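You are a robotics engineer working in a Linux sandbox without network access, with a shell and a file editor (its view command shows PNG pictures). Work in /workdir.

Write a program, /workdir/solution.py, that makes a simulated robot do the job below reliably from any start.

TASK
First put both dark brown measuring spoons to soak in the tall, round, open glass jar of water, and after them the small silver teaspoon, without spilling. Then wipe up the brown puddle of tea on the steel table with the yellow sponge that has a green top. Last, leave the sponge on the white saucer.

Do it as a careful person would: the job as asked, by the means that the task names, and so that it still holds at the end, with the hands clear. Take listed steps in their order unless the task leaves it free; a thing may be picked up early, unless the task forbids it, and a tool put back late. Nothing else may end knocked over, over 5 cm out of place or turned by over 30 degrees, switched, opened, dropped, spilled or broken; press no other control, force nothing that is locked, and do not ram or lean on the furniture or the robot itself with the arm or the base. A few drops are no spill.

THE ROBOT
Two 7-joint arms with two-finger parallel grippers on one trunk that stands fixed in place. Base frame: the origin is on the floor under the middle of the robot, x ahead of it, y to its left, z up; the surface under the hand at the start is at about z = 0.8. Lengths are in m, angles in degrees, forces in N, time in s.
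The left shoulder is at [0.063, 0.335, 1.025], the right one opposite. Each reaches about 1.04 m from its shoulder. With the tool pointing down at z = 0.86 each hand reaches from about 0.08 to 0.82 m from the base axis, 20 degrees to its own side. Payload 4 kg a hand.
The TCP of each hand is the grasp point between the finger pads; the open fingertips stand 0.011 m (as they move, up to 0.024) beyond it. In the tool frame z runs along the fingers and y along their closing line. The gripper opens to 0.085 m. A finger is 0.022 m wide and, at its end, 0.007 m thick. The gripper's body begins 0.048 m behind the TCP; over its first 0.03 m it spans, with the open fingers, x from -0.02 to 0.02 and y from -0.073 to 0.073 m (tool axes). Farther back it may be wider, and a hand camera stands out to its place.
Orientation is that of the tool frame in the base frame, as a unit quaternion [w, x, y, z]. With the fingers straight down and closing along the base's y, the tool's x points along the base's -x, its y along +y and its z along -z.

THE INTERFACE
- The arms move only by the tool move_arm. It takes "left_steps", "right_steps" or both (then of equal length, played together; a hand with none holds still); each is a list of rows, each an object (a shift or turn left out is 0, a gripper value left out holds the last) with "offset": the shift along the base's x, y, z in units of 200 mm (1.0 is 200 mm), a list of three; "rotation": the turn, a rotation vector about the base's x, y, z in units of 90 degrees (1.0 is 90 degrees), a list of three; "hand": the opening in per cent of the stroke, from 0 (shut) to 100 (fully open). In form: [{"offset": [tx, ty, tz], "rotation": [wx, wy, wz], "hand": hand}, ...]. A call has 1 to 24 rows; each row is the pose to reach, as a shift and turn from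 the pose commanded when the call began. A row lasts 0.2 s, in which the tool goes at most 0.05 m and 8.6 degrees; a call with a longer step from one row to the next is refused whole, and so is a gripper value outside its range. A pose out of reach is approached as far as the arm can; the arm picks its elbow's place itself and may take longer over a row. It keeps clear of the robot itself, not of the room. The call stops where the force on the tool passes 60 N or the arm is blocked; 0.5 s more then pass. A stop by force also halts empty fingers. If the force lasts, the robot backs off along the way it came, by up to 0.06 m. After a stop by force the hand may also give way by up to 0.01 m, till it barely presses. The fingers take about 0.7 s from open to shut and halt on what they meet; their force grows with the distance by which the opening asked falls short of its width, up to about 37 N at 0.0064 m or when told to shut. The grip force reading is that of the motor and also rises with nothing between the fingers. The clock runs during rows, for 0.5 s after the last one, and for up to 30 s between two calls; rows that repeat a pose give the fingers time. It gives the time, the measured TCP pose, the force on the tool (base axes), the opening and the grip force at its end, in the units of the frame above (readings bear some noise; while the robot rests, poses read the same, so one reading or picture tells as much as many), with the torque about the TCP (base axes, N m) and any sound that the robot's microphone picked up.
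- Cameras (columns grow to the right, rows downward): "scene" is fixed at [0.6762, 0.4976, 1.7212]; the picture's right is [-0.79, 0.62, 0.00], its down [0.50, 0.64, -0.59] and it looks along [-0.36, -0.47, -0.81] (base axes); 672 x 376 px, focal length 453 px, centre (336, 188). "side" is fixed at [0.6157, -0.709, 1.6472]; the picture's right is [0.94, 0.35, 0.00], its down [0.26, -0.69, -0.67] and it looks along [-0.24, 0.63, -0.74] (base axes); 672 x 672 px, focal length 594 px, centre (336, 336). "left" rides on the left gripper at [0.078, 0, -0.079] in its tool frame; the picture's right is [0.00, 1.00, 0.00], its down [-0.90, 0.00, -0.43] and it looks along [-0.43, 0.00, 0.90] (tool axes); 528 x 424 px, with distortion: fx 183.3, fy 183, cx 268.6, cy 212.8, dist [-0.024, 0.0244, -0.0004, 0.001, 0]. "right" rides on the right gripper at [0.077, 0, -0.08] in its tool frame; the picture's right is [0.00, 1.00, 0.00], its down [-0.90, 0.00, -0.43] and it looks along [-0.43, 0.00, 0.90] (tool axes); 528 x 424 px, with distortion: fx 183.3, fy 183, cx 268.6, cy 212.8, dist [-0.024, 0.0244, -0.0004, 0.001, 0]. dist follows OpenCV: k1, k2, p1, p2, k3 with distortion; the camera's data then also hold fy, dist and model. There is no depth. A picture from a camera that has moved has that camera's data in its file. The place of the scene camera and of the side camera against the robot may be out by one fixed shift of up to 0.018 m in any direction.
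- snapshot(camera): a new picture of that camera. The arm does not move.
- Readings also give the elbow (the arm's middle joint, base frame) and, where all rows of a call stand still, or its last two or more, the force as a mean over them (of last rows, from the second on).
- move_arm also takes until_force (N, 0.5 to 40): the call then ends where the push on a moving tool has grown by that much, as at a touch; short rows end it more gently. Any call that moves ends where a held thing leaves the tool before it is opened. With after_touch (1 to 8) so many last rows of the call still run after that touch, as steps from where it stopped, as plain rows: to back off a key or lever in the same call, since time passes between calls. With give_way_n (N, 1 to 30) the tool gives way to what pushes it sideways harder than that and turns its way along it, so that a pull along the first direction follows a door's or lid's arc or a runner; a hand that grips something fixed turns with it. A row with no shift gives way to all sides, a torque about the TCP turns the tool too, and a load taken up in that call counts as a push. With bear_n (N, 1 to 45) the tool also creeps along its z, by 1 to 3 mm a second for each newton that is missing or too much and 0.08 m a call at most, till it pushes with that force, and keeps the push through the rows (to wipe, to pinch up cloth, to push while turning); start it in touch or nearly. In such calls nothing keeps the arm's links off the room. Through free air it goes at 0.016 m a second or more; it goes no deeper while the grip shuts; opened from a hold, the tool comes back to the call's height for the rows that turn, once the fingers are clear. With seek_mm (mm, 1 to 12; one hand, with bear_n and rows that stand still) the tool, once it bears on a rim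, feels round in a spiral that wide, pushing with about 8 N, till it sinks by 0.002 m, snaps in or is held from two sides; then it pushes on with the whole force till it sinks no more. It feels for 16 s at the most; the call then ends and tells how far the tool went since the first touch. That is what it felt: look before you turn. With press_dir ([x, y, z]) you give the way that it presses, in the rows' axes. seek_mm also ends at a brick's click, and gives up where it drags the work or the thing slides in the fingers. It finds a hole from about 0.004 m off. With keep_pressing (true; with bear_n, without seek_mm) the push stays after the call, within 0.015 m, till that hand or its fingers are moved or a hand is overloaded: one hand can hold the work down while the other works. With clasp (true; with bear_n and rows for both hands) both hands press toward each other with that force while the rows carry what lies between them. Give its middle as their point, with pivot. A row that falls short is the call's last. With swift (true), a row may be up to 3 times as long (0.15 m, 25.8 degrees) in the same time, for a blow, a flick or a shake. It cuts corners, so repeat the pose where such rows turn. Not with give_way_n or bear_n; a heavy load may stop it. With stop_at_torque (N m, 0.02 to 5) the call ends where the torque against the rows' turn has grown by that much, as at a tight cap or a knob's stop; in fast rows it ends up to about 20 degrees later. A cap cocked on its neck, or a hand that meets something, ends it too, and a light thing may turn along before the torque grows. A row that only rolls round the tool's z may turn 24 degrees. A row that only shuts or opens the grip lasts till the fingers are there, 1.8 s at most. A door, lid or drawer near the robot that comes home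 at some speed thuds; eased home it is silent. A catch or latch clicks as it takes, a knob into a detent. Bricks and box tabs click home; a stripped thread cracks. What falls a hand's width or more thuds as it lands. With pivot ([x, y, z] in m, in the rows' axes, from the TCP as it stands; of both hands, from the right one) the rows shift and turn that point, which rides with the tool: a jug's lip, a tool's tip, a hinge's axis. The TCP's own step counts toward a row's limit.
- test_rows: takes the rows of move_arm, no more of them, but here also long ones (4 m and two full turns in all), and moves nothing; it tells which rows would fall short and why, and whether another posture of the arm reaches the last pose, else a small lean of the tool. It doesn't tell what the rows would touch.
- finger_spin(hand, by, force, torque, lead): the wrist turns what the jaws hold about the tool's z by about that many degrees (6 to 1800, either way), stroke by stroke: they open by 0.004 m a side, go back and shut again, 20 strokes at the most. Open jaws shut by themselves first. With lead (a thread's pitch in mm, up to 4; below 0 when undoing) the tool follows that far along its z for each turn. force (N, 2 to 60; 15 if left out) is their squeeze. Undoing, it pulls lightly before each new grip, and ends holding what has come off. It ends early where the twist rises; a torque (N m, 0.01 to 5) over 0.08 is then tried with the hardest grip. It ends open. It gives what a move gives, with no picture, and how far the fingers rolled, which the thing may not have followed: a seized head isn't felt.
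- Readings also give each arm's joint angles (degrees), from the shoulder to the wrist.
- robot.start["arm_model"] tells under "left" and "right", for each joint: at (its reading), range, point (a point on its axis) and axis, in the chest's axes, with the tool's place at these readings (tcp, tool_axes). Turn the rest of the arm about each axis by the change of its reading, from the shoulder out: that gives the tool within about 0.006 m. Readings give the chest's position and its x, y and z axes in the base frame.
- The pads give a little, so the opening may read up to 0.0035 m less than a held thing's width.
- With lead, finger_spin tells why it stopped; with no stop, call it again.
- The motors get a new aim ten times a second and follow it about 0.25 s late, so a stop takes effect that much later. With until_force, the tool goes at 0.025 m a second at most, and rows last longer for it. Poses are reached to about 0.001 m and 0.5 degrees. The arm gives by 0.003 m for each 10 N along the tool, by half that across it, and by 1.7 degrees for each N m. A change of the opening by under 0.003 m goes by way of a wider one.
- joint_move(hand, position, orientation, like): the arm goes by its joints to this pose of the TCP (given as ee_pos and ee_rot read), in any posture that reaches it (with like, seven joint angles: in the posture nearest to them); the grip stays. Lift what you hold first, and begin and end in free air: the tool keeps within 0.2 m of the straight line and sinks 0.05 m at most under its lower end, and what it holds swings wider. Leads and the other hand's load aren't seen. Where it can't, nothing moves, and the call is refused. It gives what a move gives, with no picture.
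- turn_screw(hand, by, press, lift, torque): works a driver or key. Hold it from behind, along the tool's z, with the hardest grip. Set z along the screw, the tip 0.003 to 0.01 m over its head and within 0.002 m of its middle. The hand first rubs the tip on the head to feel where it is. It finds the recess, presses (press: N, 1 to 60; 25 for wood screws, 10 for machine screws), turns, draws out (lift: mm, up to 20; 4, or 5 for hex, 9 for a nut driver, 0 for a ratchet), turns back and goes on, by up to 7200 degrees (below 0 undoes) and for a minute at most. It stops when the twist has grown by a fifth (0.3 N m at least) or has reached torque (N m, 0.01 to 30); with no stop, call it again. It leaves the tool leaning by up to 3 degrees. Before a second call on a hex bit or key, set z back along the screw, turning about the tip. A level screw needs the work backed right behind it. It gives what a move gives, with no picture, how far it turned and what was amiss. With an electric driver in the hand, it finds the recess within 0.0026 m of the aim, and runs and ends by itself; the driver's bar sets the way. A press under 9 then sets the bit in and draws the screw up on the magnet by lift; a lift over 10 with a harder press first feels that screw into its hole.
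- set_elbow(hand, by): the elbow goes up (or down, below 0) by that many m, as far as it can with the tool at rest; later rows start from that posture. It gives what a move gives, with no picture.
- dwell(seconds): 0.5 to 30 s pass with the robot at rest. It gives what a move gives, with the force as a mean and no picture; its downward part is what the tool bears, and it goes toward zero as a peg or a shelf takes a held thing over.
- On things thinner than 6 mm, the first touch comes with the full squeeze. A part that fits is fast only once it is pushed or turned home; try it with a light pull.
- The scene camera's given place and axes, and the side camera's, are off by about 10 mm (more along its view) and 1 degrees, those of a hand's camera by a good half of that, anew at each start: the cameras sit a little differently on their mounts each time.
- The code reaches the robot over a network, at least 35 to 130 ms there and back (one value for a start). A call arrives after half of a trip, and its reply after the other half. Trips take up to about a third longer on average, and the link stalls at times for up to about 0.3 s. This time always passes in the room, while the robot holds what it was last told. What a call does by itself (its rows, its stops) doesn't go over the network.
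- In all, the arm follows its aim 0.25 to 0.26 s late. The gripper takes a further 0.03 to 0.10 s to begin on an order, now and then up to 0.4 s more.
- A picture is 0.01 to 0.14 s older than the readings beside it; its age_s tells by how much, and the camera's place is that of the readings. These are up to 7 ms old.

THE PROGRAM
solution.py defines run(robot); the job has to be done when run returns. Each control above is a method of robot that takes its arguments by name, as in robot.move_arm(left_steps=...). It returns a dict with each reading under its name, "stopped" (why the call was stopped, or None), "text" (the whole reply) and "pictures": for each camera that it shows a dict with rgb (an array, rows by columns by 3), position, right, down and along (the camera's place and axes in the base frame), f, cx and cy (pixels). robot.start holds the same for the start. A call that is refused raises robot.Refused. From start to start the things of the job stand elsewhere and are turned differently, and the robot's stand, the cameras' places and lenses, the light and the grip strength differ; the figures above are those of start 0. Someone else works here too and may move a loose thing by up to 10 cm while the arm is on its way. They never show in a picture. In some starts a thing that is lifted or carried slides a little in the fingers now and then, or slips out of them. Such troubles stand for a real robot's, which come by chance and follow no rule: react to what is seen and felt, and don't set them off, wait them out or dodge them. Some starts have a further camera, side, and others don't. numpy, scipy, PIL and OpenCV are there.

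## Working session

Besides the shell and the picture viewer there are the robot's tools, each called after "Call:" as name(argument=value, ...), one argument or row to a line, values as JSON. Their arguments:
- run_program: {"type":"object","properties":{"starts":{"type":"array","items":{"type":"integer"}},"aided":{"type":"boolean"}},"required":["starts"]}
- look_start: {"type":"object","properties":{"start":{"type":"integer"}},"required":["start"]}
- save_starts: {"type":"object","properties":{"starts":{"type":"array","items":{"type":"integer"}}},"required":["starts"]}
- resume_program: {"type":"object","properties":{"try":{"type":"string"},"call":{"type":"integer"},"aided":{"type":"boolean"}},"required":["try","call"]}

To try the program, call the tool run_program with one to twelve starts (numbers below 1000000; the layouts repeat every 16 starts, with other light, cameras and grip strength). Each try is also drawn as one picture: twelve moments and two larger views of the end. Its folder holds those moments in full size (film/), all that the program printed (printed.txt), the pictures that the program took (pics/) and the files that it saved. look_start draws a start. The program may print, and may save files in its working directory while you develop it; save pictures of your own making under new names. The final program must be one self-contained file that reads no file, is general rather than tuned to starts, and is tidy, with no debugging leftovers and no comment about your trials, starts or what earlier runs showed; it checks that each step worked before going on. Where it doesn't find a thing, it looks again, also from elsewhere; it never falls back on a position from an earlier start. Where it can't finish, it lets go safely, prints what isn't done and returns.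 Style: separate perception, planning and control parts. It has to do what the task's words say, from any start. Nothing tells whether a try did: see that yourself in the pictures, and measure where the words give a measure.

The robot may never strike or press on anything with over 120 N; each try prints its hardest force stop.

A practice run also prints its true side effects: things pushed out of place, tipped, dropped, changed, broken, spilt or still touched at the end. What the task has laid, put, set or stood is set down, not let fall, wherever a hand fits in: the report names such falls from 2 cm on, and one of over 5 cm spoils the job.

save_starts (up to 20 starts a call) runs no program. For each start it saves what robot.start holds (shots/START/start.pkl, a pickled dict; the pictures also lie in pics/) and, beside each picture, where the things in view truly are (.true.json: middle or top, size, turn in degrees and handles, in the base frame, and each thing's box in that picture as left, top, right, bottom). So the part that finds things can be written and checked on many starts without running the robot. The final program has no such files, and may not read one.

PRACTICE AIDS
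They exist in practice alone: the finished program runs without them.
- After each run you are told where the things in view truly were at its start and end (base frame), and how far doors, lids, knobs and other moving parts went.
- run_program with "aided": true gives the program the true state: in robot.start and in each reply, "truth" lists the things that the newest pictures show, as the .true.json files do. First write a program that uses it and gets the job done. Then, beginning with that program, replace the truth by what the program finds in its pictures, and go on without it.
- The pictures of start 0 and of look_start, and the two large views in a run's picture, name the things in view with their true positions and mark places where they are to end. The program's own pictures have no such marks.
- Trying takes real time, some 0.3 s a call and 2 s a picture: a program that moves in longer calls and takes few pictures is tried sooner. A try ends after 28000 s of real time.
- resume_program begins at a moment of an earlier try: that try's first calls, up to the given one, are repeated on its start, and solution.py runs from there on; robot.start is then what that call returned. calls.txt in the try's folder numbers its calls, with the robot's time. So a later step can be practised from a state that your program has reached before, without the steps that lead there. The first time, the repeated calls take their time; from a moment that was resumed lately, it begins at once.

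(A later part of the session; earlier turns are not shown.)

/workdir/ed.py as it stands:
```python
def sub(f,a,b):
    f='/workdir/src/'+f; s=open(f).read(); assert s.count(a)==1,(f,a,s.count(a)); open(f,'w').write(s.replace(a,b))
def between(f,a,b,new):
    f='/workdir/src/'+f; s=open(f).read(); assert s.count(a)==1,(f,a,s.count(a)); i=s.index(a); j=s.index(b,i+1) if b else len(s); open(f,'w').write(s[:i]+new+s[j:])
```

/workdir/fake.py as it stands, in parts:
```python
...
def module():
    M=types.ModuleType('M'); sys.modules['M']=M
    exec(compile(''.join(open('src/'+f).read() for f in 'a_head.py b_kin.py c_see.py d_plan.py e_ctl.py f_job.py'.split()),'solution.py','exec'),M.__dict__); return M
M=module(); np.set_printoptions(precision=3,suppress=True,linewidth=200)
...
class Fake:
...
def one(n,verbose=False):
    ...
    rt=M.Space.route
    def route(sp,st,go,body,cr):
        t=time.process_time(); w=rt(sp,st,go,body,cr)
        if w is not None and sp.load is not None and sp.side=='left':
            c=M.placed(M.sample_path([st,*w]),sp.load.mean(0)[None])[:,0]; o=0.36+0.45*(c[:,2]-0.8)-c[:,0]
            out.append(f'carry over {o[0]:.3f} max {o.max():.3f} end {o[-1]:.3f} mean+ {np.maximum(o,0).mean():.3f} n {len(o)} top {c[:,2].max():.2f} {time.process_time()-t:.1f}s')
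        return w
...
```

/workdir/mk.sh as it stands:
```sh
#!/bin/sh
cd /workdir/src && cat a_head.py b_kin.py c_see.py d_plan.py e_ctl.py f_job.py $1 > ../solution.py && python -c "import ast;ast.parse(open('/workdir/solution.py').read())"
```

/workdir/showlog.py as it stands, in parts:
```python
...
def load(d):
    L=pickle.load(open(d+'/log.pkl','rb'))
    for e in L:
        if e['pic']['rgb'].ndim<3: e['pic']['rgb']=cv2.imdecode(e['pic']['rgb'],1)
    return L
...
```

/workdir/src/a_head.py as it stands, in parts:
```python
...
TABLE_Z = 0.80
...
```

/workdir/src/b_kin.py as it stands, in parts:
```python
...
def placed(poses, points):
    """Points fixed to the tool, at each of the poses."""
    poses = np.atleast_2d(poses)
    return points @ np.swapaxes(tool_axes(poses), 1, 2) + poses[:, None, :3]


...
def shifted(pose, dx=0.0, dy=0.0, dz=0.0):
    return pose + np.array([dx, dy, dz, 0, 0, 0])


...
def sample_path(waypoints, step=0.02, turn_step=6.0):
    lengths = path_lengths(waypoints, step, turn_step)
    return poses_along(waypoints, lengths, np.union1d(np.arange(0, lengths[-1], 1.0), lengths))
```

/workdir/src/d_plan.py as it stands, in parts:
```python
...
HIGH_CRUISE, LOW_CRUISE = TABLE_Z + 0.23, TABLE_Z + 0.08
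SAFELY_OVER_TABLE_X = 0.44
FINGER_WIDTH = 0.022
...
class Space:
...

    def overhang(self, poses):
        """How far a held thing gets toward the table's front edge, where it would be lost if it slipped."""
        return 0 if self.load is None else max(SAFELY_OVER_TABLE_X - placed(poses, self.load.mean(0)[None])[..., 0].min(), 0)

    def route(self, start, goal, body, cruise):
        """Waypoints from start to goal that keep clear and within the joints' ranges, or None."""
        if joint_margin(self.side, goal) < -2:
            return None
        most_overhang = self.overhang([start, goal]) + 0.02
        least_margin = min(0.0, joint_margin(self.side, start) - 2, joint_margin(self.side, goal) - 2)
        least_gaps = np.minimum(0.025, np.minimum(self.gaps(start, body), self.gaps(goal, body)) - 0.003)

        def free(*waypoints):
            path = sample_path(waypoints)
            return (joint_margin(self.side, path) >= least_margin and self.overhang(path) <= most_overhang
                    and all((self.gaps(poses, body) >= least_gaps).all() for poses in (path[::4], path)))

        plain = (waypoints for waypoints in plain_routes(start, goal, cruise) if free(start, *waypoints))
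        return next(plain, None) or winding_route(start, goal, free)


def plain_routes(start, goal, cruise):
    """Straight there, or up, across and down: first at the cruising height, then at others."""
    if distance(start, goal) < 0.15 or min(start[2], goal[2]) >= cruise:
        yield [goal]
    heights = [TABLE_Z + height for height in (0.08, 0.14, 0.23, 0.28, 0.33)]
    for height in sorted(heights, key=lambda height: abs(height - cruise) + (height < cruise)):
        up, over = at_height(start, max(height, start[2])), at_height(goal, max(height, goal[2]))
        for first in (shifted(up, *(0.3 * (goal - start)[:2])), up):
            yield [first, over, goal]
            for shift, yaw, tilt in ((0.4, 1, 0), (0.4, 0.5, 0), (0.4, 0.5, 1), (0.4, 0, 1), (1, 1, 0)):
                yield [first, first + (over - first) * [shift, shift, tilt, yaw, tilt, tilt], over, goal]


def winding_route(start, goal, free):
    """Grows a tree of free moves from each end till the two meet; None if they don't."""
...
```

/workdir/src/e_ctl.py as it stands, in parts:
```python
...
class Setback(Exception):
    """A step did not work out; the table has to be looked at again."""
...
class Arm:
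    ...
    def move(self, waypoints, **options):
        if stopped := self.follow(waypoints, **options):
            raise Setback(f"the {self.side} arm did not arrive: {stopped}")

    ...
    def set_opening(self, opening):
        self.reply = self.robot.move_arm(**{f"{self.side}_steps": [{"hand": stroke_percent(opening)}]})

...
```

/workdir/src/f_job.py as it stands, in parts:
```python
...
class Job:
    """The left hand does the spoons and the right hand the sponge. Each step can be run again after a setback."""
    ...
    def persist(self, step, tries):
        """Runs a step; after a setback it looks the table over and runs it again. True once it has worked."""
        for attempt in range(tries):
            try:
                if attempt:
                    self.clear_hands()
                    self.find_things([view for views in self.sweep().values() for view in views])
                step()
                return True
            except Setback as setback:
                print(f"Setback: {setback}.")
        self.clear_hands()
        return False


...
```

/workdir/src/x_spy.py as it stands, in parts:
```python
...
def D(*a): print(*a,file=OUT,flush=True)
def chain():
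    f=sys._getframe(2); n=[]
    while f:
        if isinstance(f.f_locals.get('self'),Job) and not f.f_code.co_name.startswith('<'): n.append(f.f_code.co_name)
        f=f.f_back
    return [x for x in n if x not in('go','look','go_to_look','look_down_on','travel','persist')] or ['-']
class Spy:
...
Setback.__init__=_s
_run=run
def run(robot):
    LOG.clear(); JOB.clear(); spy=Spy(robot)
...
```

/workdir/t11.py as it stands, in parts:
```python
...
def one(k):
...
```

```bash
cd /workdir; python - <<'E'
from ed import *
between('d_plan.py','    def overhang(self, poses):','    def route(', '''    def overhang(self, poses):
        """How far a held thing gets toward the table's front edge, over which it may bounce if it slips."""
        if self.load is None:
            return 0
        x, _, z = placed(poses, self.load.mean(0)[None])[:, 0].T
        return max(SAFELY_OVER_TABLE_X + (BOUNCE * (z - TABLE_Z) - x).max(), 0)

''')
sub('d_plan.py','SAFELY_OVER_TABLE_X = 0.44','SAFELY_OVER_TABLE_X, BOUNCE = 0.36, 0.45')
sub('d_plan.py','        most_overhang = self.overhang([start, goal]) + 0.02\n','        own_overhang = self.overhang([start, goal])\n')
sub('d_plan.py','self.overhang(path) <= most_overhang','self.overhang(path) <= own_overhang + 0.08')
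sub('d_plan.py','''        plain = (waypoints for waypoints in plain_routes(start, goal, cruise) if free(start, *waypoints))
        return next(plain, None) or winding_route(start, goal, free)
''','''        def risk(waypoints):
            return round((self.overhang(sample_path([start, *waypoints])) - own_overhang) / 0.02)

        plain = sorted(plain_routes(start, goal, cruise), key=risk)
        return next((waypoints for waypoints in plain if free(start, *waypoints)), None) or winding_route(start, goal, free)
''')
sub('d_plan.py','''        for first in (shifted(up, *(0.3 * (goal - start)[:2])), up):
''','''        for first in (shifted(up, *(share * (goal - start)[:2])) for share in (0.3, 0, 0.6)):
''')
E
time python fake.py 2>&1 | grep -E "==|carry|Set|Trace|Not"
```

```text
== 0 t 234 cpu 11
  carry over -0.006 max -0.006 end -0.189 mean+ 0.000 n 42 top 1.09 0.2s
  carry over -0.003 max -0.000 end -0.190 mean+ 0.000 n 46 top 1.12 0.2s
  carry over 0.057 max 0.057 end -0.196 mean+ 0.013 n 39 top 1.07 0.1s
== 1 t 236 cpu 15
  carry over -0.007 max -0.005 end -0.012 mean+ 0.000 n 40 top 1.12 0.5s
  carry over -0.004 max 0.078 end -0.008 mean+ 0.032 n 26 top 1.09 1.1s
  carry over 0.003 max 0.009 end -0.006 mean+ 0.001 n 38 top 1.07 0.1s
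== 2 t 249 cpu 9
  carry over -0.056 max -0.017 end -0.229 mean+ 0.000 n 52 top 1.09 0.2s
  carry over -0.053 max 0.010 end -0.237 mean+ 0.001 n 57 top 1.12 0.2s
  carry over -0.031 max -0.001 end -0.236 mean+ 0.000 n 73 top 1.11 0.2s
== 3 t 239 cpu 9
  carry over -0.056 max -0.001 end -0.201 mean+ 0.000 n 51 top 1.12 0.3s
  carry over -0.053 max 0.006 end -0.199 mean+ 0.000 n 53 top 1.12 0.2s
  carry over -0.071 max -0.018 end -0.201 mean+ 0.000 n 73 top 1.11 0.2s
== 4 t 228 cpu 13
  carry over -0.107 max -0.020 end -0.110 mean+ 0.000 n 45 top 1.09 0.4s
  carry over -0.104 max -0.018 end -0.106 mean+ 0.000 n 27 top 1.09 1.0s
  carry over -0.053 max -0.034 end -0.104 mean+ 0.000 n 57 top 1.11 0.3s
== 5 t 240 cpu 10
  carry over -0.057 max 0.002 end -0.051 mean+ 0.000 n 41 top 1.12 0.3s
  carry over -0.054 max 0.007 end -0.048 mean+ 0.000 n 43 top 1.12 0.3s
  carry over 0.023 max 0.101 end -0.047 mean+ 0.043 n 83 top 1.11 0.5s
== 6 t 243 cpu 12
  carry over -0.007 max -0.007 end -0.131 mean+ 0.000 n 51 top 1.12 0.5s
  carry over -0.004 max -0.004 end -0.128 mean+ 0.000 n 50 top 1.12 0.2s
  carry over 0.071 max 0.071 end -0.127 mean+ 0.010 n 65 top 1.11 0.4s
== 7 t 239 cpu 13
  carry over -0.107 max -0.107 end -0.307 mean+ 0.000 n 47 top 1.09 0.2s
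  carry over -0.104 max 0.012 end -0.314 mean+ 0.001 n 54 top 1.12 0.5s
  carry over -0.062 max -0.062 end -0.315 mean+ 0.000 n 36 top 1.07 0.1s
== 8 t 243 cpu 12
  carry over -0.057 max -0.057 end -0.243 mean+ 0.000 n 51 top 1.12 0.3s
  carry over -0.054 max 0.000 end -0.253 mean+ 0.000 n 57 top 1.12 0.3s
  carry over 0.012 max 0.012 end -0.252 mean+ 0.001 n 38 top 1.07 0.2s
== 9 t 240 cpu 13
  carry over -0.057 max -0.034 end -0.163 mean+ 0.000 n 50 top 1.12 0.3s
  carry over -0.054 max -0.027 end -0.162 mean+ 0.000 n 49 top 1.12 0.3s
  carry over 0.026 max 0.026 end -0.160 mean+ 0.009 n 34 top 1.07 0.1s
== 10 t 226 cpu 13
  carry over -0.057 max -0.010 end -0.091 mean+ 0.000 n 41 top 1.12 0.4s
  carry over -0.054 max -0.037 end -0.088 mean+ 0.000 n 35 top 1.09 0.9s
  carry over -0.047 max -0.015 end -0.085 mean+ 0.000 n 37 top 1.07 0.1s
== 11 t 234 cpu 13
  carry over -0.057 max -0.013 end -0.183 mean+ 0.000 n 49 top 1.09 0.3s
  carry over -0.054 max -0.033 end -0.181 mean+ 0.000 n 46 top 1.12 0.2s
  carry over -0.030 max 0.005 end -0.183 mean+ 0.000 n 54 top 1.11 0.3s
== 12 t 230 cpu 14
  carry over -0.057 max -0.015 end -0.138 mean+ 0.000 n 45 top 1.09 0.3s
  carry over -0.054 max -0.041 end -0.134 mean+ 0.000 n 27 top 1.09 1.0s
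  carry over -0.068 max 0.002 end -0.132 mean+ 0.000 n 45 top 1.07 0.2s
== 13 t 238 cpu 13
  carry over -0.107 max -0.053 end -0.235 mean+ 0.000 n 50 top 1.09 0.3s
  carry over -0.104 max -0.025 end -0.240 mean+ 0.000 n 55 top 1.12 0.3s
  carry over -0.074 max -0.041 end -0.239 mean+ 0.000 n 53 top 1.11 0.4s
== 14 t 235 cpu 13
  carry over -0.057 max -0.057 end -0.237 mean+ 0.000 n 47 top 1.09 0.2s
  carry over -0.054 max -0.014 end -0.233 mean+ 0.000 n 53 top 1.12 0.3s
  carry over -0.033 max -0.013 end -0.235 mean+ 0.000 n 57 top 1.11 0.3s
== 15 t 244 cpu 13
  carry over -0.056 max -0.056 end -0.235 mean+ 0.000 n 42 top 1.09 0.3s
  carry over -0.053 max -0.012 end -0.231 mean+ 0.000 n 53 top 1.12 0.2s
  carry over 0.035 max 0.051 end -0.233 mean+ 0.013 n 80 top 1.11 0.5s
real	1m46.546s
user	3m15.922s
sys	0m3.861s
```

```bash
cd /workdir; python - <<'E'
from ed import *
sub('f_job.py','''        """Runs a step; after a setback it looks the table over and runs it again. True once it has worked."""
''','''        """Runs a step; after a setback it looks the table over and runs it again. True once it has worked.

        A fit or a plan that breaks down on what the pictures show counts as a setback too.
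        """
''')
sub('f_job.py','''            except Setback as setback:
                print''','''            except (Setback, IndexError, ValueError) as setback:
                print''')
s=open('src/x_spy.py').read()
s=s.replace("_run=run\n","""def print(*a,_p=print):
    _p(*a)
    if sys.exc_info()[0] not in (None,Setback): D('EXC',traceback.format_exc()); _p('EXC',traceback.format_exc()[-300:])
_run=run
""")
s=s.replace("not in('go','look',","not in('go','look','look_from_both_sides',")
open('src/x_spy.py','w').write(s)
open('src/x_drop.py','w').write('''

_go=Job.go
DROPS={}
def go(s,arm,way,opening=None):
    if arm is s.left and arm.load and sys._getframe(2).f_code.co_name=='dip_spoon' and way is not None:
        name=next(k for k,v in s.last_load.items() if v is arm.load)
        left=s.__dict__.setdefault('drops',{'teaspoon':3,'measuring spoon':1})
        path=sample_path([arm.pose,*way])
        if left[name] and len(path)>15:
            left[name]-=1
            f=np.random.default_rng(int(arm.reply['time']*100)).uniform(0.15,0.8)
            arm.move(path[1:int(f*len(path))+1]); D('TESTDROP',name,round(f,2),arm.pose)
            arm.set_opening(0.04); arm.set_opening(0); arm.load=None
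            raise Setback('test drop of the '+name)
    return _go(s,arm,way,opening)
Job.go=go
''')
E
./mk.sh x_spy.py
```

```text
(no output)
```

Call:
run_program(
  starts=[31,40,38,44],
  aided=true,
)

```text
start 31: the program crashed; ended at 3 s after 1 calls; force stops 0; side effects: none; picture: runs/019_start31/film.png
truly, at the start (base frame, m): measuring spoon middle [0.423, 0.199, 0.803], turned 0.0 degrees; glass storage jar middle [0.727, -0.009, 0.882], turned 5.0 degrees; measuring spoon middle [0.42, 0.128, 0.803], turned 0.0 degrees; teaspoon middle [0.36, 0.411, 0.807], turned -152.0 degrees; sponge middle [0.34, -0.252, 0.816]; saucer middle [0.643, -0.326, 0.81], turned 133.0 degrees
truly, at the end (base frame, m): measuring spoon middle [0.423, 0.199, 0.803], turned 0.0 degrees; glass storage jar middle [0.727, -0.009, 0.882], turned 5.0 degrees; measuring spoon middle [0.42, 0.128, 0.803], turned 0.0 degrees; teaspoon middle [0.36, 0.411, 0.807], turned -152.0 degrees; sponge middle [0.34, -0.252, 0.816]; saucer middle [0.643, -0.326, 0.81], turned 133.0 degrees
^
  File "solution.py", line 1576, in sweep
    self.go(arm, self.space(arm).route(arm.pose, pose, hand_points(FULL_OPENING), HIGH_CRUISE), FULL_OPENING)
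    ~~~~~~~^^^^^^^^^^^^^^^^^^^^^^^^^^^^^^^^^^^^^^^^^^^^^^^^^^^^^^^^^^^^^^^^^^^^^^^^^^^^^^^^^^^^^^^^^^^^^^^^^^
  File "solution.py", line 1534, in go
    arm.move(needed(way, f"the {arm.side} hand has no free way"), opening=opening)
    ~~~~~~~~^^^^^^^^^^^^^^^^^^^^^^^^^^^^^^^^^^^^^^^^^^^^^^^^^^^^^^^^^^^^^^^^^^^^^^
  File "solution.py", line 1448, in move
    if stopped := self.follow(waypoints, **options):
                  ~~~~~~~~~~~^^^^^^^^^^^^^^^^^^^^^^
  File "solution.py", line 1442, in follow
    if stopped := self.play(poses, opening, **options):
                  ~~~~~~~~~^^^^^^^^^^^^^^^^^^^^^^^^^^^
  File "solution.py", line 1419, in play
    self.reply = self.robot.move_arm(**{f"{self.side}_steps": rows}, **options)
                 ~~~~~~~~~~~~~~~~~~~^^^^^^^^^^^^^^^^^^^^^^^^^^^^^^^^^^^^^^^^^^^
  File "solution.py", line 1900, in f
    D(f"  {r['time']:6.1f} {tag[:14]:14} {h[0]} {len(k.get(h+'_steps',[])):2} {''.join(x[0].upper() for x in k if 'steps' not in x):1} p{r[h+'_ee_pos']} q{[round(x) for x in r[h+'_joint angles']]} F{r[h+'_force']} w{r[h+'_opening']} g{r[h+'_grasp_force']} {(r['stopped'] or '')[:80]} {r.get('sound','')}")
    ~^^^^^^^^^^^^^^^^^^^^^^^^^^^^^^^^^^^^^^^^^^^^^^^^^^^^^^^^^^^^^^^^^^^^^^^^^^^^^^^^^^^^^^^^^^^^^^^^^^^^^^^^^^^^^^^^^^^^^^^^^^^^^^^^^^^^^^^^^^^^^^^^^^^^^^^^^^^^^^^^^^^^^^^^^^^^^^^^^^^^^^^^^^^^^^^^^^^^^^^^^^^^^^^^^^^^^^^^^^^^^^^^^^^^^^^^^^^^^^^^^^^^^^^^^^^^^^^^^^^^^^^^^^^^^^^^^^^^^^^^^^^^^^^^^^^^^^^^^^^^
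  File "solution.py", line 1877, in D
    def D(*a): print(*a,file=OUT,flush=True)
               ~~~~~^^^^^^^^^^^^^^^^^^^^^^^^
TypeError: print() got an unexpected keyword argument 'file'

During handling of the above exception, another exception occurred:

Traceback (most recent call last):
  File "solution.py", line 1939, in run
    except Exception: D(traceback.format_exc()); print('EXC',traceback.format_exc()[-400:])
                      ~^^^^^^^^^^^^^^^^^^^^^^^^
  File "solution.py", line 1877, in D
    def D(*a): print(*a,file=OUT,flush=True)
               ~~~~~^^^^^^^^^^^^^^^^^^^^^^^^
TypeError: print() got an unexpected keyword argument 'file'

start 40: the program crashed; ended at 3 s after 1 calls; force stops 0; side effects: none; picture: runs/019_start40/film.png
truly, at the start (base frame, m): measuring spoon middle [0.423, 0.199, 0.803], turned 0.0 degrees; glass storage jar middle [0.742, 0.368, 0.882], turned -103.0 degrees; measuring spoon middle [0.42, 0.128, 0.803], turned 0.0 degrees; teaspoon middle [0.361, 0.323, 0.807], turned 35.0 degrees; sponge middle [0.459, 0.033, 0.816]; saucer middle [0.488, -0.26, 0.81], turned 178.0 degrees
truly, at the end (base frame, m): measuring spoon middle [0.423, 0.199, 0.803], turned 0.0 degrees; glass storage jar middle [0.742, 0.368, 0.882], turned -103.0 degrees; measuring spoon middle [0.42, 0.128, 0.803], turned 0.0 degrees; teaspoon middle [0.361, 0.323, 0.807], turned 35.0 degrees; sponge middle [0.459, 0.033, 0.816]; saucer middle [0.488, -0.26, 0.81], turned 178.0 degrees
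^
  File "solution.py", line 1576, in sweep
    self.go(arm, self.space(arm).route(arm.pose, pose, hand_points(FULL_OPENING), HIGH_CRUISE), FULL_OPENING)
    ~~~~~~~^^^^^^^^^^^^^^^^^^^^^^^^^^^^^^^^^^^^^^^^^^^^^^^^^^^^^^^^^^^^^^^^^^^^^^^^^^^^^^^^^^^^^^^^^^^^^^^^^^
  File "solution.py", line 1534, in go
    arm.move(needed(way, f"the {arm.side} hand has no free way"), opening=opening)
    ~~~~~~~~^^^^^^^^^^^^^^^^^^^^^^^^^^^^^^^^^^^^^^^^^^^^^^^^^^^^^^^^^^^^^^^^^^^^^^
  File "solution.py", line 1448, in move
    if stopped := self.follow(waypoints, **options):
                  ~~~~~~~~~~~^^^^^^^^^^^^^^^^^^^^^^
  File "solution.py", line 1442, in follow
    if stopped := self.play(poses, opening, **options):
                  ~~~~~~~~~^^^^^^^^^^^^^^^^^^^^^^^^^^^
  File "solution.py", line 1419, in play
    self.reply = self.robot.move_arm(**{f"{self.side}_steps": rows}, **options)
                 ~~~~~~~~~~~~~~~~~~~^^^^^^^^^^^^^^^^^^^^^^^^^^^^^^^^^^^^^^^^^^^
  File "solution.py", line 1900, in f
    D(f"  {r['time']:6.1f} {tag[:14]:14} {h[0]} {len(k.get(h+'_steps',[])):2} {''.join(x[0].upper() for x in k if 'steps' not in x):1} p{r[h+'_ee_pos']} q{[round(x) for x in r[h+'_joint angles']]} F{r[h+'_force']} w{r[h+'_opening']} g{r[h+'_grasp_force']} {(r['stopped'] or '')[:80]} {r.get('sound','')}")
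    ~^^^^^^^^^^^^^^^^^^^^^^^^^^^^^^^^^^^^^^^^^^^^^^^^^^^^^^^^^^^^^^^^^^^^^^^^^^^^^^^^^^^^^^^^^^^^^^^^^^^^^^^^^^^^^^^^^^^^^^^^^^^^^^^^^^^^^^^^^^^^^^^^^^^^^^^^^^^^^^^^^^^^^^^^^^^^^^^^^^^^^^^^^^^^^^^^^^^^^^^^^^^^^^^^^^^^^^^^^^^^^^^^^^^^^^^^^^^^^^^^^^^^^^^^^^^^^^^^^^^^^^^^^^^^^^^^^^^^^^^^^^^^^^^^^^^^^^^^^^^^
  File "solution.py", line 1877, in D
    def D(*a): print(*a,file=OUT,flush=True)
               ~~~~~^^^^^^^^^^^^^^^^^^^^^^^^
TypeError: print() got an unexpected keyword argument 'file'

During handling of the above exception, another exception occurred:

Traceback (most recent call last):
  File "solution.py", line 1939, in run
    except Exception: D(traceback.format_exc()); print('EXC',traceback.format_exc()[-400:])
                      ~^^^^^^^^^^^^^^^^^^^^^^^^
  File "solution.py", line 1877, in D
    def D(*a): print(*a,file=OUT,flush=True)
               ~~~~~^^^^^^^^^^^^^^^^^^^^^^^^
TypeError: print() got an unexpected keyword argument 'file'

start 38: the program crashed; ended at 3 s after 1 calls; force stops 0; side effects: none; picture: runs/019_start38/film.png
truly, at the start (base frame, m): measuring spoon middle [0.372, 0.199, 0.803], turned 0.0 degrees; glass storage jar middle [0.619, 0.288, 0.882], turned 142.0 degrees; measuring spoon middle [0.369, 0.128, 0.803], turned 0.0 degrees; teaspoon middle [0.302, 0.382, 0.807], turned -36.0 degrees; sponge middle [0.282, -0.172, 0.816]; saucer middle [0.314, -0.344, 0.81], turned 3.0 degrees
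truly, at the end (base frame, m): measuring spoon middle [0.372, 0.199, 0.803], turned 0.0 degrees; glass storage jar middle [0.619, 0.288, 0.882], turned 142.0 degrees; measuring spoon middle [0.369, 0.128, 0.803], turned 0.0 degrees; teaspoon middle [0.302, 0.382, 0.807], turned -36.0 degrees; sponge middle [0.282, -0.172, 0.816]; saucer middle [0.314, -0.344, 0.81], turned 3.0 degrees
^
  File "solution.py", line 1576, in sweep
    self.go(arm, self.space(arm).route(arm.pose, pose, hand_points(FULL_OPENING), HIGH_CRUISE), FULL_OPENING)
    ~~~~~~~^^^^^^^^^^^^^^^^^^^^^^^^^^^^^^^^^^^^^^^^^^^^^^^^^^^^^^^^^^^^^^^^^^^^^^^^^^^^^^^^^^^^^^^^^^^^^^^^^^
  File "solution.py", line 1534, in go
    arm.move(needed(way, f"the {arm.side} hand has no free way"), opening=opening)
    ~~~~~~~~^^^^^^^^^^^^^^^^^^^^^^^^^^^^^^^^^^^^^^^^^^^^^^^^^^^^^^^^^^^^^^^^^^^^^^
  File "solution.py", line 1448, in move
    if stopped := self.follow(waypoints, **options):
                  ~~~~~~~~~~~^^^^^^^^^^^^^^^^^^^^^^
  File "solution.py", line 1442, in follow
    if stopped := self.play(poses, opening, **options):
                  ~~~~~~~~~^^^^^^^^^^^^^^^^^^^^^^^^^^^
  File "solution.py", line 1419, in play
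    self.reply = self.robot.move_arm(**{f"{self.side}_steps": rows}, **options)
                 ~~~~~~~~~~~~~~~~~~~^^^^^^^^^^^^^^^^^^^^^^^^^^^^^^^^^^^^^^^^^^^
  File "solution.py", line 1900, in f
    D(f"  {r['time']:6.1f} {tag[:14]:14} {h[0]} {len(k.get(h+'_steps',[])):2} {''.join(x[0].upper() for x in k if 'steps' not in x):1} p{r[h+'_ee_pos']} q{[round(x) for x in r[h+'_joint angles']]} F{r[h+'_force']} w{r[h+'_opening']} g{r[h+'_grasp_force']} {(r['stopped'] or '')[:80]} {r.get('sound','')}")
    ~^^^^^^^^^^^^^^^^^^^^^^^^^^^^^^^^^^^^^^^^^^^^^^^^^^^^^^^^^^^^^^^^^^^^^^^^^^^^^^^^^^^^^^^^^^^^^^^^^^^^^^^^^^^^^^^^^^^^^^^^^^^^^^^^^^^^^^^^^^^^^^^^^^^^^^^^^^^^^^^^^^^^^^^^^^^^^^^^^^^^^^^^^^^^^^^^^^^^^^^^^^^^^^^^^^^^^^^^^^^^^^^^^^^^^^^^^^^^^^^^^^^^^^^^^^^^^^^^^^^^^^^^^^^^^^^^^^^^^^^^^^^^^^^^^^^^^^^^^^^^
  File "solution.py", line 1877, in D
    def D(*a): print(*a,file=OUT,flush=True)
               ~~~~~^^^^^^^^^^^^^^^^^^^^^^^^
TypeError: print() got an unexpected keyword argument 'file'

During handling of the above exception, another exception occurred:

Traceback (most recent call last):
  File "solution.py", line 1939, in run
    except Exception: D(traceback.format_exc()); print('EXC',traceback.format_exc()[-400:])
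                      ~^^^^^^^^^^^^^^^^^^^^^^^^
  File "solution.py", line 1877, in D
    def D(*a): print(*a,file=OUT,flush=True)
               ~~~~~^^^^^^^^^^^^^^^^^^^^^^^^
TypeError: print() got an unexpected keyword argument 'file'

start 44: the program crashed; ended at 3 s after 1 calls; force stops 0; side effects: none; picture: runs/019_start44/film.png
truly, at the start (base frame, m): measuring spoon middle [0.423, 0.199, 0.803], turned 0.0 degrees; glass storage jar middle [0.628, 0.034, 0.882], turned 119.0 degrees; measuring spoon middle [0.42, 0.128, 0.803], turned 0.0 degrees; teaspoon middle [0.469, 0.539, 0.807], turned 176.0 degrees; sponge middle [0.46, -0.012, 0.816]; saucer middle [0.523, -0.381, 0.81], turned -146.0 degrees
truly, at the end (base frame, m): measuring spoon middle [0.423, 0.199, 0.803], turned 0.0 degrees; glass storage jar middle [0.628, 0.034, 0.882], turned 119.0 degrees; measuring spoon middle [0.42, 0.128, 0.803], turned 0.0 degrees; teaspoon middle [0.469, 0.539, 0.807], turned 176.0 degrees; sponge middle [0.46, -0.012, 0.816]; saucer middle [0.523, -0.381, 0.81], turned -146.0 degrees
^
  File "solution.py", line 1576, in sweep
    self.go(arm, self.space(arm).route(arm.pose, pose, hand_points(FULL_OPENING), HIGH_CRUISE), FULL_OPENING)
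    ~~~~~~~^^^^^^^^^^^^^^^^^^^^^^^^^^^^^^^^^^^^^^^^^^^^^^^^^^^^^^^^^^^^^^^^^^^^^^^^^^^^^^^^^^^^^^^^^^^^^^^^^^
  File "solution.py", line 1534, in go
    arm.move(needed(way, f"the {arm.side} hand has no free way"), opening=opening)
    ~~~~~~~~^^^^^^^^^^^^^^^^^^^^^^^^^^^^^^^^^^^^^^^^^^^^^^^^^^^^^^^^^^^^^^^^^^^^^^
  File "solution.py", line 1448, in move
    if stopped := self.follow(waypoints, **options):
                  ~~~~~~~~~~~^^^^^^^^^^^^^^^^^^^^^^
  File "solution.py", line 1442, in follow
    if stopped := self.play(poses, opening, **options):
                  ~~~~~~~~~^^^^^^^^^^^^^^^^^^^^^^^^^^^
  File "solution.py", line 1419, in play
    self.reply = self.robot.move_arm(**{f"{self.side}_steps": rows}, **options)
                 ~~~~~~~~~~~~~~~~~~~^^^^^^^^^^^^^^^^^^^^^^^^^^^^^^^^^^^^^^^^^^^
  File "solution.py", line 1900, in f
    D(f"  {r['time']:6.1f} {tag[:14]:14} {h[0]} {len(k.get(h+'_steps',[])):2} {''.join(x[0].upper() for x in k if 'steps' not in x):1} p{r[h+'_ee_pos']} q{[round(x) for x in r[h+'_joint angles']]} F{r[h+'_force']} w{r[h+'_opening']} g{r[h+'_grasp_force']} {(r['stopped'] or '')[:80]} {r.get('sound','')}")
    ~^^^^^^^^^^^^^^^^^^^^^^^^^^^^^^^^^^^^^^^^^^^^^^^^^^^^^^^^^^^^^^^^^^^^^^^^^^^^^^^^^^^^^^^^^^^^^^^^^^^^^^^^^^^^^^^^^^^^^^^^^^^^^^^^^^^^^^^^^^^^^^^^^^^^^^^^^^^^^^^^^^^^^^^^^^^^^^^^^^^^^^^^^^^^^^^^^^^^^^^^^^^^^^^^^^^^^^^^^^^^^^^^^^^^^^^^^^^^^^^^^^^^^^^^^^^^^^^^^^^^^^^^^^^^^^^^^^^^^^^^^^^^^^^^^^^^^^^^^^^^
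  File "solution.py", line 1877, in D
    def D(*a): print(*a,file=OUT,flush=True)
               ~~~~~^^^^^^^^^^^^^^^^^^^^^^^^
TypeError: print() got an unexpected keyword argument 'file'

During handling of the above exception, another exception occurred:

Traceback (most recent call last):
  File "solution.py", line 1939, in run
    except Exception: D(traceback.format_exc()); print('EXC',traceback.format_exc()[-400:])
                      ~^^^^^^^^^^^^^^^^^^^^^^^^
  File "solution.py", line 1877, in D
    def D(*a): print(*a,file=OUT,flush=True)
               ~~~~~^^^^^^^^^^^^^^^^^^^^^^^^
TypeError: print() got an unexpected keyword argument 'file'
```

```bash
cd /workdir; python - <<'E'
from ed import *
sub('x_spy.py',"""def print(*a,_p=print):
    _p(*a)
    if sys.exc_info()[0] not in (None,Setback): D('EXC',traceback.format_exc()); _p('EXC',traceback.format_exc()[-300:])
""","""def print(*a,_p=print,**k):
    _p(*a,**k)
    if not k and sys.exc_info()[0] not in (None,Setback): D('EXC',traceback.format_exc()); _p('EXC',traceback.format_exc()[-300:])
""")
E
cat > smoke.py <<'E'
"""runs the built solution.py (with its dev extras) on the kinematic stand-in for a few calls"""
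import sys,types,fake,os
M=types.ModuleType('S'); sys.modules['S']=M
exec(compile(open('solution.py').read(),'solution.py','exec'),M.__dict__)
fake.M=M; M.print0=M.__dict__.get('print'); print(fake.one(int(sys.argv[1]) if sys.argv[1:] else 0)[-1500:])
E
./mk.sh "x_spy.py x_drop.py"; python smoke.py 0; grep -c . dbg.txt; grep -E "TESTDROP|SETBACK" dbg.txt | head; ./mk.sh x_spy.py; python smoke.py 0 | tail -3
```

```text
             ~~~~~~~~~~~~~~~~~~~^^^^^^^^^^^^^^^^^^^^^^^^^^^^^^^^^^^^^^^^^^^
  File "solution.py", line 1900, in f
    D(f"  {r['time']:6.1f} {tag[:14]:14} {h[0]} {len(k.get(h+'_steps',[])):2} {''.join(x[0].upper() for x in k if 'steps' not in x):1} p{r[h+'_ee_pos']} q{[round(x) for x in r[h+'_joint angles']]} F{r[h+'_force']} w{r[h+'_opening']} g{r[h+'_grasp_force']} {(r['stopped'] or '')[:80]} {r.get('sound','')}")
    ~^^^^^^^^^^^^^^^^^^^^^^^^^^^^^^^^^^^^^^^^^^^^^^^^^^^^^^^^^^^^^^^^^^^^^^^^^^^^^^^^^^^^^^^^^^^^^^^^^^^^^^^^^^^^^^^^^^^^^^^^^^^^^^^^^^^^^^^^^^^^^^^^^^^^^^^^^^^^^^^^^^^^^^^^^^^^^^^^^^^^^^^^^^^^^^^^^^^^^^^^^^^^^^^^^^^^^^^^^^^^^^^^^^^^^^^^^^^^^^^^^^^^^^^^^^^^^^^^^^^^^^^^^^^^^^^^^^^^^^^^^^^^^^^^^^^^^^^^^^^^
  File "solution.py", line 1877, in D
    def D(*a): print(*a,file=OUT,flush=True)
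               ~~~~~^^^^^^^^^^^^^^^^^^^^^^^^
TypeError: one.<locals>.<lambda>() got an unexpected keyword argument 'file'

During handling of the above exception, another exception occurred:

Traceback (most recent call last):
  File "/workdir/fake.py", line 84, in one
    try: M.run(f)
         ~~~~~^^^
  File "solution.py", line 1939, in run
    except Exception: D(traceback.format_exc()); print('EXC',traceback.format_exc()[-400:])
                      ~^^^^^^^^^^^^^^^^^^^^^^^^
  File "solution.py", line 1877, in D
    def D(*a): print(*a,file=OUT,flush=True)
               ~~~~~^^^^^^^^^^^^^^^^^^^^^^^^
TypeError: one.<locals>.<lambda>() got an unexpected keyword argument 'file'

0
               ~~~~~^^^^^^^^^^^^^^^^^^^^^^^^
TypeError: one.<locals>.<lambda>() got an unexpected keyword argument 'file'
```

```bash
cd /workdir; python - <<'E'
from ed import *
sub('x_spy.py',"def D(*a): print(*a,file=OUT,flush=True)","def D(*a): OUT.write(' '.join(map(str,a))+'\\n'); OUT.flush()")
E
./mk.sh "x_spy.py x_drop.py"; python smoke.py 0 | cut -c1-200 | tail -12; grep -c . dbg.txt; grep -E "TESTDROP|SETBACK" dbg.txt | head; ./mk.sh x_spy.py; python smoke.py 0 | tail -3 | cut -c1-200
```

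```text
  carry over 0.057 max 0.057 end -0.196 mean+ 0.013 n 39 top 1.07 0.1s
  Setback: test drop of the teaspoon.
  dip [  0.6612   0.1666   0.9899 330.      91.5255   0.    ] bz 0.929 2.0s
  carry over 0.057 max 0.057 end -0.196 mean+ 0.013 n 39 top 1.07 0.1s
  Setback: test drop of the teaspoon.
  dip [  0.6612   0.1666   0.9899 330.      91.5255   0.    ] bz 0.929 2.0s
  carry over 0.057 max 0.057 end -0.196 mean+ 0.013 n 39 top 1.07 0.1s
  Setback: test drop of the teaspoon.
  dip [  0.6612   0.1666   0.9899 330.      91.5255   0.    ] bz 0.929 1.3s
  carry over 0.057 max 0.057 end -0.196 mean+ 0.013 n 39 top 1.07 0.1s
  The job is done.
  t 452.59999999999985
313
TESTDROP measuring spoon 0.24 [  0.3982   0.1941   1.0467 180.      -0.       0.    ]
SETBACK test drop of the measuring spoon
TESTDROP teaspoon 0.51 [  0.4726   0.2292   1.0669 266.5378  51.0416   0.    ]
SETBACK test drop of the teaspoon
TESTDROP teaspoon 0.17 [  0.3797   0.26     0.9716 242.      -0.       0.    ]
SETBACK test drop of the teaspoon
TESTDROP teaspoon 0.5 [  0.4668   0.2311   1.063  263.9381  45.6341   0.    ]
SETBACK test drop of the teaspoon
  carry over 0.057 max 0.057 end -0.196 mean+ 0.013 n 39 top 1.07 0.1s
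  The job is done.
  t 233.99999999999991
```

Call:
run_program(
  starts=[31,40,38,44],
  aided=true,
)

```text
start 31: the program ran to its end; ended at 356 s after 150 calls; force stops 0; side effects: none; picture: runs/020_start31/film.png
truly, at the start (base frame, m): measuring spoon middle [0.423, 0.199, 0.803], turned 0.0 degrees; glass storage jar middle [0.727, -0.009, 0.882], turned 5.0 degrees; measuring spoon middle [0.42, 0.128, 0.803], turned 0.0 degrees; teaspoon middle [0.36, 0.411, 0.807], turned -152.0 degrees; sponge middle [0.34, -0.252, 0.816]; saucer middle [0.643, -0.326, 0.81], turned 133.0 degrees
truly, at the end (base frame, m): measuring spoon middle [0.734, -0.006, 0.895], turned 114.0 degrees; glass storage jar middle [0.727, -0.009, 0.882], turned 5.0 degrees; measuring spoon middle [0.727, -0.051, 0.898], turned 131.0 degrees; teaspoon middle [0.742, -0.016, 0.865], turned 63.0 degrees; sponge middle [0.644, -0.328, 0.827]; saucer middle [0.643, -0.326, 0.81], turned 133.0 degrees; soaking tub middle [0.457, 0.705, 0.847], turned -89.0 degrees; rock sugar tub middle [0.7, -0.56, 0.835], turned -87.0 degrees
truly, parts that move: front handle of the herb box turns from 0 (shut) to 95 (open) degrees: 0 at the start, 0 to 0 on the way, 0 at the end
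The job is done.
t 356.2

start 40: the program ran to its end; ended at 339 s after 145 calls; force stops 0; side effects: none; picture: runs/020_start40/film.png
truly, at the start (base frame, m): measuring spoon middle [0.423, 0.199, 0.803], turned 0.0 degrees; glass storage jar middle [0.742, 0.368, 0.882], turned -103.0 degrees; measuring spoon middle [0.42, 0.128, 0.803], turned 0.0 degrees; teaspoon middle [0.361, 0.323, 0.807], turned 35.0 degrees; sponge middle [0.459, 0.033, 0.816]; saucer middle [0.488, -0.26, 0.81], turned 178.0 degrees
truly, at the end (base frame, m): measuring spoon middle [0.753, 0.369, 0.886], turned 166.0 degrees; glass storage jar middle [0.742, 0.368, 0.882], turned -103.0 degrees; measuring spoon middle [0.753, 0.343, 0.891], turned 167.0 degrees; teaspoon middle [0.752, 0.359, 0.867], turned 79.0 degrees; sponge middle [0.49, -0.26, 0.827]; saucer middle [0.488, -0.26, 0.81], turned 178.0 degrees; soaking tub middle [0.457, 0.705, 0.847], turned -89.0 degrees; rock sugar tub middle [0.7, -0.56, 0.835], turned -87.0 degrees
truly, parts that move: front handle of the herb box turns from 0 (shut) to 95 (open) degrees: 0 at the start, 0 to 0 on the way, 0 at the end; front handle of the second large storage box turns from 0 (shut) to 95 (open) degrees: 0 at the start, 0 to 0 on the way, 0 at the end; front handle of the first large storage box turns from 0 (shut) to 95 (open) degrees: 0 at the start, 0 to 0 on the way, 0 at the end
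The job is done.
t 338.6

start 38: the program ran to its end; ended at 355 s after 145 calls; force stops 0; side effects: none; picture: runs/020_start38/film.png
truly, at the start (base frame, m): measuring spoon middle [0.372, 0.199, 0.803], turned 0.0 degrees; glass storage jar middle [0.619, 0.288, 0.882], turned 142.0 degrees; measuring spoon middle [0.369, 0.128, 0.803], turned 0.0 degrees; teaspoon middle [0.302, 0.382, 0.807], turned -36.0 degrees; sponge middle [0.282, -0.172, 0.816]; saucer middle [0.314, -0.344, 0.81], turned 3.0 degrees
truly, at the end (base frame, m): measuring spoon middle [0.627, 0.281, 0.886], turned 126.0 degrees; glass storage jar middle [0.619, 0.288, 0.882], turned 142.0 degrees; measuring spoon middle [0.611, 0.286, 0.895], turned -81.0 degrees; teaspoon middle [0.635, 0.281, 0.868], turned 80.0 degrees; sponge middle [0.315, -0.345, 0.827]; saucer middle [0.314, -0.344, 0.81], turned 3.0 degrees; rock sugar tub middle [0.65, -0.56, 0.835], turned -87.0 degrees; soaking tub middle [0.407, 0.705, 0.847], turned -89.0 degrees; front handle of the second large storage box middle [0.825, 0.645, 1.095], turned to 0.0 degrees (shut 0.0, open 95.0); front handle of the first large storage box middle [0.825, 0.645, 1.04], turned to 0.0 degrees (shut 0.0, open 95.0)
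truly, parts that move: front handle of the herb box turns from 0 (shut) to 95 (open) degrees: 0 at the start, 0 to 0 on the way, 0 at the end; front handle of the second large storage box turns from 0 (shut) to 95 (open) degrees: 0 at the start, 0 to 0 on the way, 0 at the end; front handle of the first large storage box turns from 0 (shut) to 95 (open) degrees: 0 at the start, 0 to 0 on the way, 0 at the end
The job is done.
t 354.5

start 44: the program ran to its end; ended at 328 s after 140 calls; force stops 0; side effects: none; picture: runs/020_start44/film.png
truly, at the start (base frame, m): measuring spoon middle [0.423, 0.199, 0.803], turned 0.0 degrees; glass storage jar middle [0.628, 0.034, 0.882], turned 119.0 degrees; measuring spoon middle [0.42, 0.128, 0.803], turned 0.0 degrees; teaspoon middle [0.469, 0.539, 0.807], turned 176.0 degrees; sponge middle [0.46, -0.012, 0.816]; saucer middle [0.523, -0.381, 0.81], turned -146.0 degrees
truly, at the end (base frame, m): measuring spoon middle [0.628, 0.024, 0.886], turned 103.0 degrees; glass storage jar middle [0.628, 0.034, 0.882], turned 119.0 degrees; measuring spoon middle [0.635, 0.041, 0.895], turned -46.0 degrees; teaspoon middle [0.625, 0.027, 0.86], turned 160.0 degrees; sponge middle [0.524, -0.38, 0.827]; saucer middle [0.523, -0.381, 0.81], turned -146.0 degrees; soaking tub middle [0.457, 0.705, 0.847], turned -89.0 degrees; rock sugar tub middle [0.7, -0.56, 0.835], turned -87.0 degrees
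truly, parts that move: front handle of the herb box turns from 0 (shut) to 95 (open) degrees: 0 at the start, 0 to 0 on the way, 0 at the end; front handle of the first large storage box turns from 0 (shut) to 95 (open) degrees: 0 at the start, 0 to 0 on the way, 0 at the end; front handle of the second large storage box turns from 0 (shut) to 95 (open) degrees: 0 at the start, 0 to 0 on the way, 0 at the end
The job is done.
t 327.5
```

View /workdir/runs/020_start31/film.png

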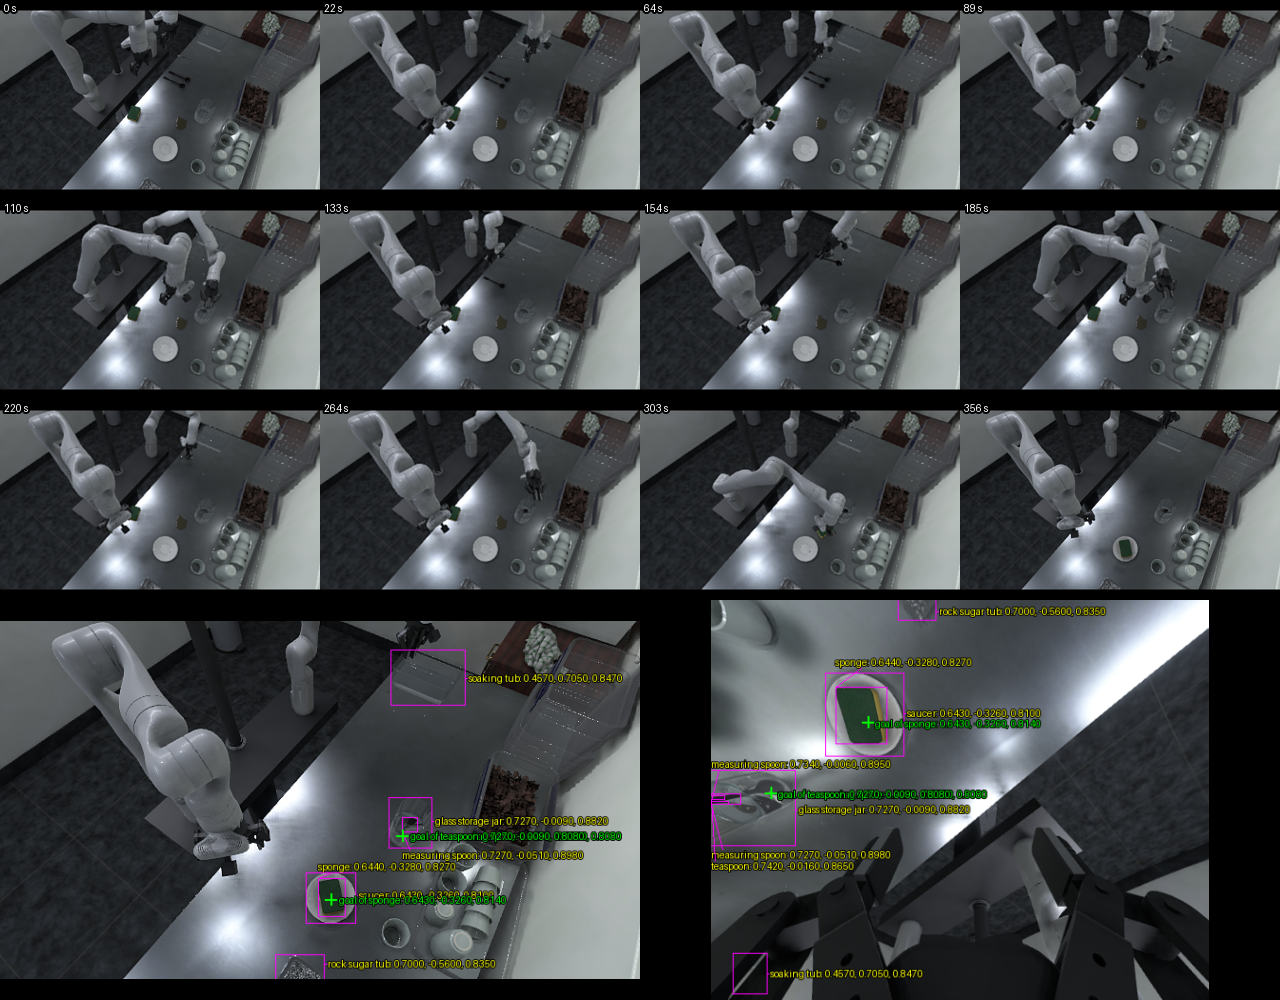

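```bash
cd /workdir; for d in runs/020_*; do echo $d; grep -E "possible_spoons|SETBACK|find_hold" $d/dbg.txt | cut -c1-260; done
```

```text
runs/020_start31
    possible_spoons [[2.062, measuring spoon[ 0.4186  0.1277 -0.3098]], [2.046, measuring spoon[0.4217 0.1987 0.3561]], [0.403, measuring spoon[  0.5091   0.199  257.7335]]] (8.2s)
    possible_spoons [[1.595, teaspoon[  0.3613   0.4119 208.4519]]] (10.8s)
    possible_spoons [[1.887, measuring spoon[0.4227 0.1993 0.2908]], [0.620, measuring spoon[ 0.4192  0.1283 -1.0243]], [0.563, measuring spoon[ 0.4021  0.1992 -0.2943]], [0.417, measuring spoon down[ 0.3914  0.1254 -0.5473]]] (2.7s)
    find_hold hold bowl[0.1454 0.0009 0.0052] end[-0.0248 -0.0002  0.0202] ang 95.0 (1.5s)
    possible_spoons [[1.816, measuring spoon[0.4192 0.1284 0.3062]]] (1.0s)
    find_hold hold bowl[0.134  0.0002 0.0227] end[-0.0368 -0.      0.0173] ang 88.2 (1.5s)
    find_hold hold bowl[0.1341 0.0002 0.0224] end[-0.0367  0.      0.0173] ang 88.3 (1.2s)
    possible_spoons [[1.628, teaspoon[  0.36     0.4124 210.0994]], [0.460, teaspoon[ 0.2061  0.3694 70.2897]]] (1.2s)
    find_hold hold bowl[0.0632 0.0078 0.0176] end[-0.054  -0.0054  0.0168] ang 89.6 (2.1s)
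    find_hold hold bowl[0.0643 0.0082 0.0195] end[-0.0527 -0.0054  0.0164] ang 88.5 (1.0s)
    possible_spoons [] (1.3s)
runs/020_start38
    possible_spoons [[2.092, measuring spoon[ 0.369   0.128  -0.4603]], [2.086, measuring spoon[0.3717 0.1989 0.4224]], [0.415, measuring spoon[ 0.4549  0.1257 96.0994]], [0.406, measuring spoon[  0.4582   0.1987 258.849 ]]] (8.0s)
    possible_spoons [[1.612, teaspoon[  0.3026   0.3829 324.3943]], [0.421, teaspoon[  0.3558   0.6271 175.0226]]] (9.7s)
    possible_spoons [[1.924, measuring spoon[0.3722 0.1989 0.0842]], [0.873, measuring spoon[ 0.369   0.1279 -0.6721]], [0.585, measuring spoon down[0.3455 0.1988 0.6065]], [0.543, measuring spoon down[ 0.3537  0.126  -1.6625]], [0.442, measuring spoon[0.3382 
    find_hold hold bowl[ 0.1437 -0.0002  0.0032] end[-0.0264 -0.      0.02  ] ang 95.7 (1.6s)
    possible_spoons [[1.814, measuring spoon[ 0.3696  0.1283 -0.0324]], [0.569, measuring spoon[ 0.3365  0.1298 -1.8629]]] (1.5s)
    find_hold hold bowl[ 0.1452 -0.      0.0001] end[-0.0245 -0.0001  0.0204] ang 96.8 (1.0s)
    find_hold hold bowl[ 0.1453 -0.      0.0004] end[-0.0245 -0.0001  0.0199] ang 96.6 (1.0s)
    possible_spoons [[1.888, teaspoon[  0.3021   0.3816 323.8787]], [0.434, teaspoon[  0.2035   0.2596 284.2971]]] (1.6s)
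    find_hold hold bowl[ 0.0614 -0.0007  0.0166] end[-0.0564 -0.0002  0.0194] ang 91.4 (1.0s)
    find_hold hold bowl[ 0.0609 -0.0007  0.0173] end[-0.0569 -0.0004  0.019 ] ang 90.8 (1.6s)
    possible_spoons [] (2.0s)
runs/020_start40
    possible_spoons [[2.048, measuring spoon[0.4218 0.1987 0.0896]], [2.041, measuring spoon[ 0.4188  0.1279 -0.507 ]], [0.437, measuring spoon[ 0.505   0.1227 95.6132]], [0.429, measuring spoon[ 0.4812  0.1259 78.6098]]] (7.9s)
    possible_spoons [[1.876, teaspoon[ 0.3621  0.3246 35.8695]]] (9.7s)
    possible_spoons [[1.962, measuring spoon[0.4223 0.1986 0.2585]], [1.060, measuring spoon[ 0.4187  0.1279 -1.0816]], [0.636, measuring spoon down[0.3542 0.1225 3.5871]]] (3.3s)
    find_hold hold bowl[0.1412 0.0003 0.0108] end[-0.0295  0.0001  0.0192] ang 92.8 (1.4s)
    find_hold hold bowl[0.1414 0.0004 0.0099] end[-0.0293  0.0001  0.0192] ang 93.1 (1.6s)
    possible_spoons [[1.850, measuring spoon[ 0.4192  0.1282 -0.0561]]] (1.0s)
    find_hold hold bowl[0.1403 0.0004 0.0136] end[-0.0306 -0.      0.0186] ang 91.7 (1.0s)
    find_hold hold bowl[0.1405 0.0004 0.0132] end[-0.0303  0.      0.0185] ang 91.8 (1.1s)
    possible_spoons [[1.910, teaspoon[ 0.3617  0.3236 34.7278]]] (1.6s)
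    find_hold hold bowl[0.059  0.0006 0.0149] end[-0.0587 -0.0003  0.0207] ang 92.8 (1.6s)
    find_hold hold bowl[0.059  0.0005 0.015 ] end[-0.0587 -0.0003  0.0203] ang 92.6 (1.4s)
    possible_spoons [] (1.8s)
runs/020_start44
    possible_spoons [[2.057, measuring spoon[ 0.4186  0.1277 -0.5125]], [2.052, measuring spoon[0.4211 0.1986 0.0458]], [0.861, measuring spoon[0.4032 0.1987 0.5629]], [0.403, measuring spoon[  0.5089   0.1989 257.7192]]] (8.2s)
    possible_spoons [[1.637, teaspoon[  0.4697   0.539  175.3558]]] (10.6s)
    possible_spoons [[1.917, measuring spoon[0.4224 0.199  0.0439]], [0.741, measuring spoon[ 0.4193  0.1281 -1.2198]], [0.485, measuring spoon[0.391  0.1289 1.5585]], [0.414, measuring spoon down[  0.3608   0.1238 181.3696]]] (2.7s)
    find_hold hold bowl[0.1457 0.0014 0.0061] end[-0.0247 -0.0001  0.0196] ang 94.5 (1.6s)
    find_hold hold bowl[0.1457 0.0014 0.0063] end[-0.0247 -0.0001  0.0192] ang 94.3 (1.5s)
    possible_spoons [[1.835, measuring spoon[0.4192 0.1281 0.0519]]] (1.5s)
    find_hold hold bowl[0.1451 0.0007 0.0047] end[-0.0251  0.0001  0.0204] ang 95.2 (1.2s)
    possible_spoons [[1.866, teaspoon[  0.4685   0.5392 176.2058]]] (1.4s)
    find_hold hold bowl[0.0602 0.0001 0.0146] end[-0.0575 -0.0001  0.0212] ang 93.2 (1.7s)
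    possible_spoons [] (1.4s)
```

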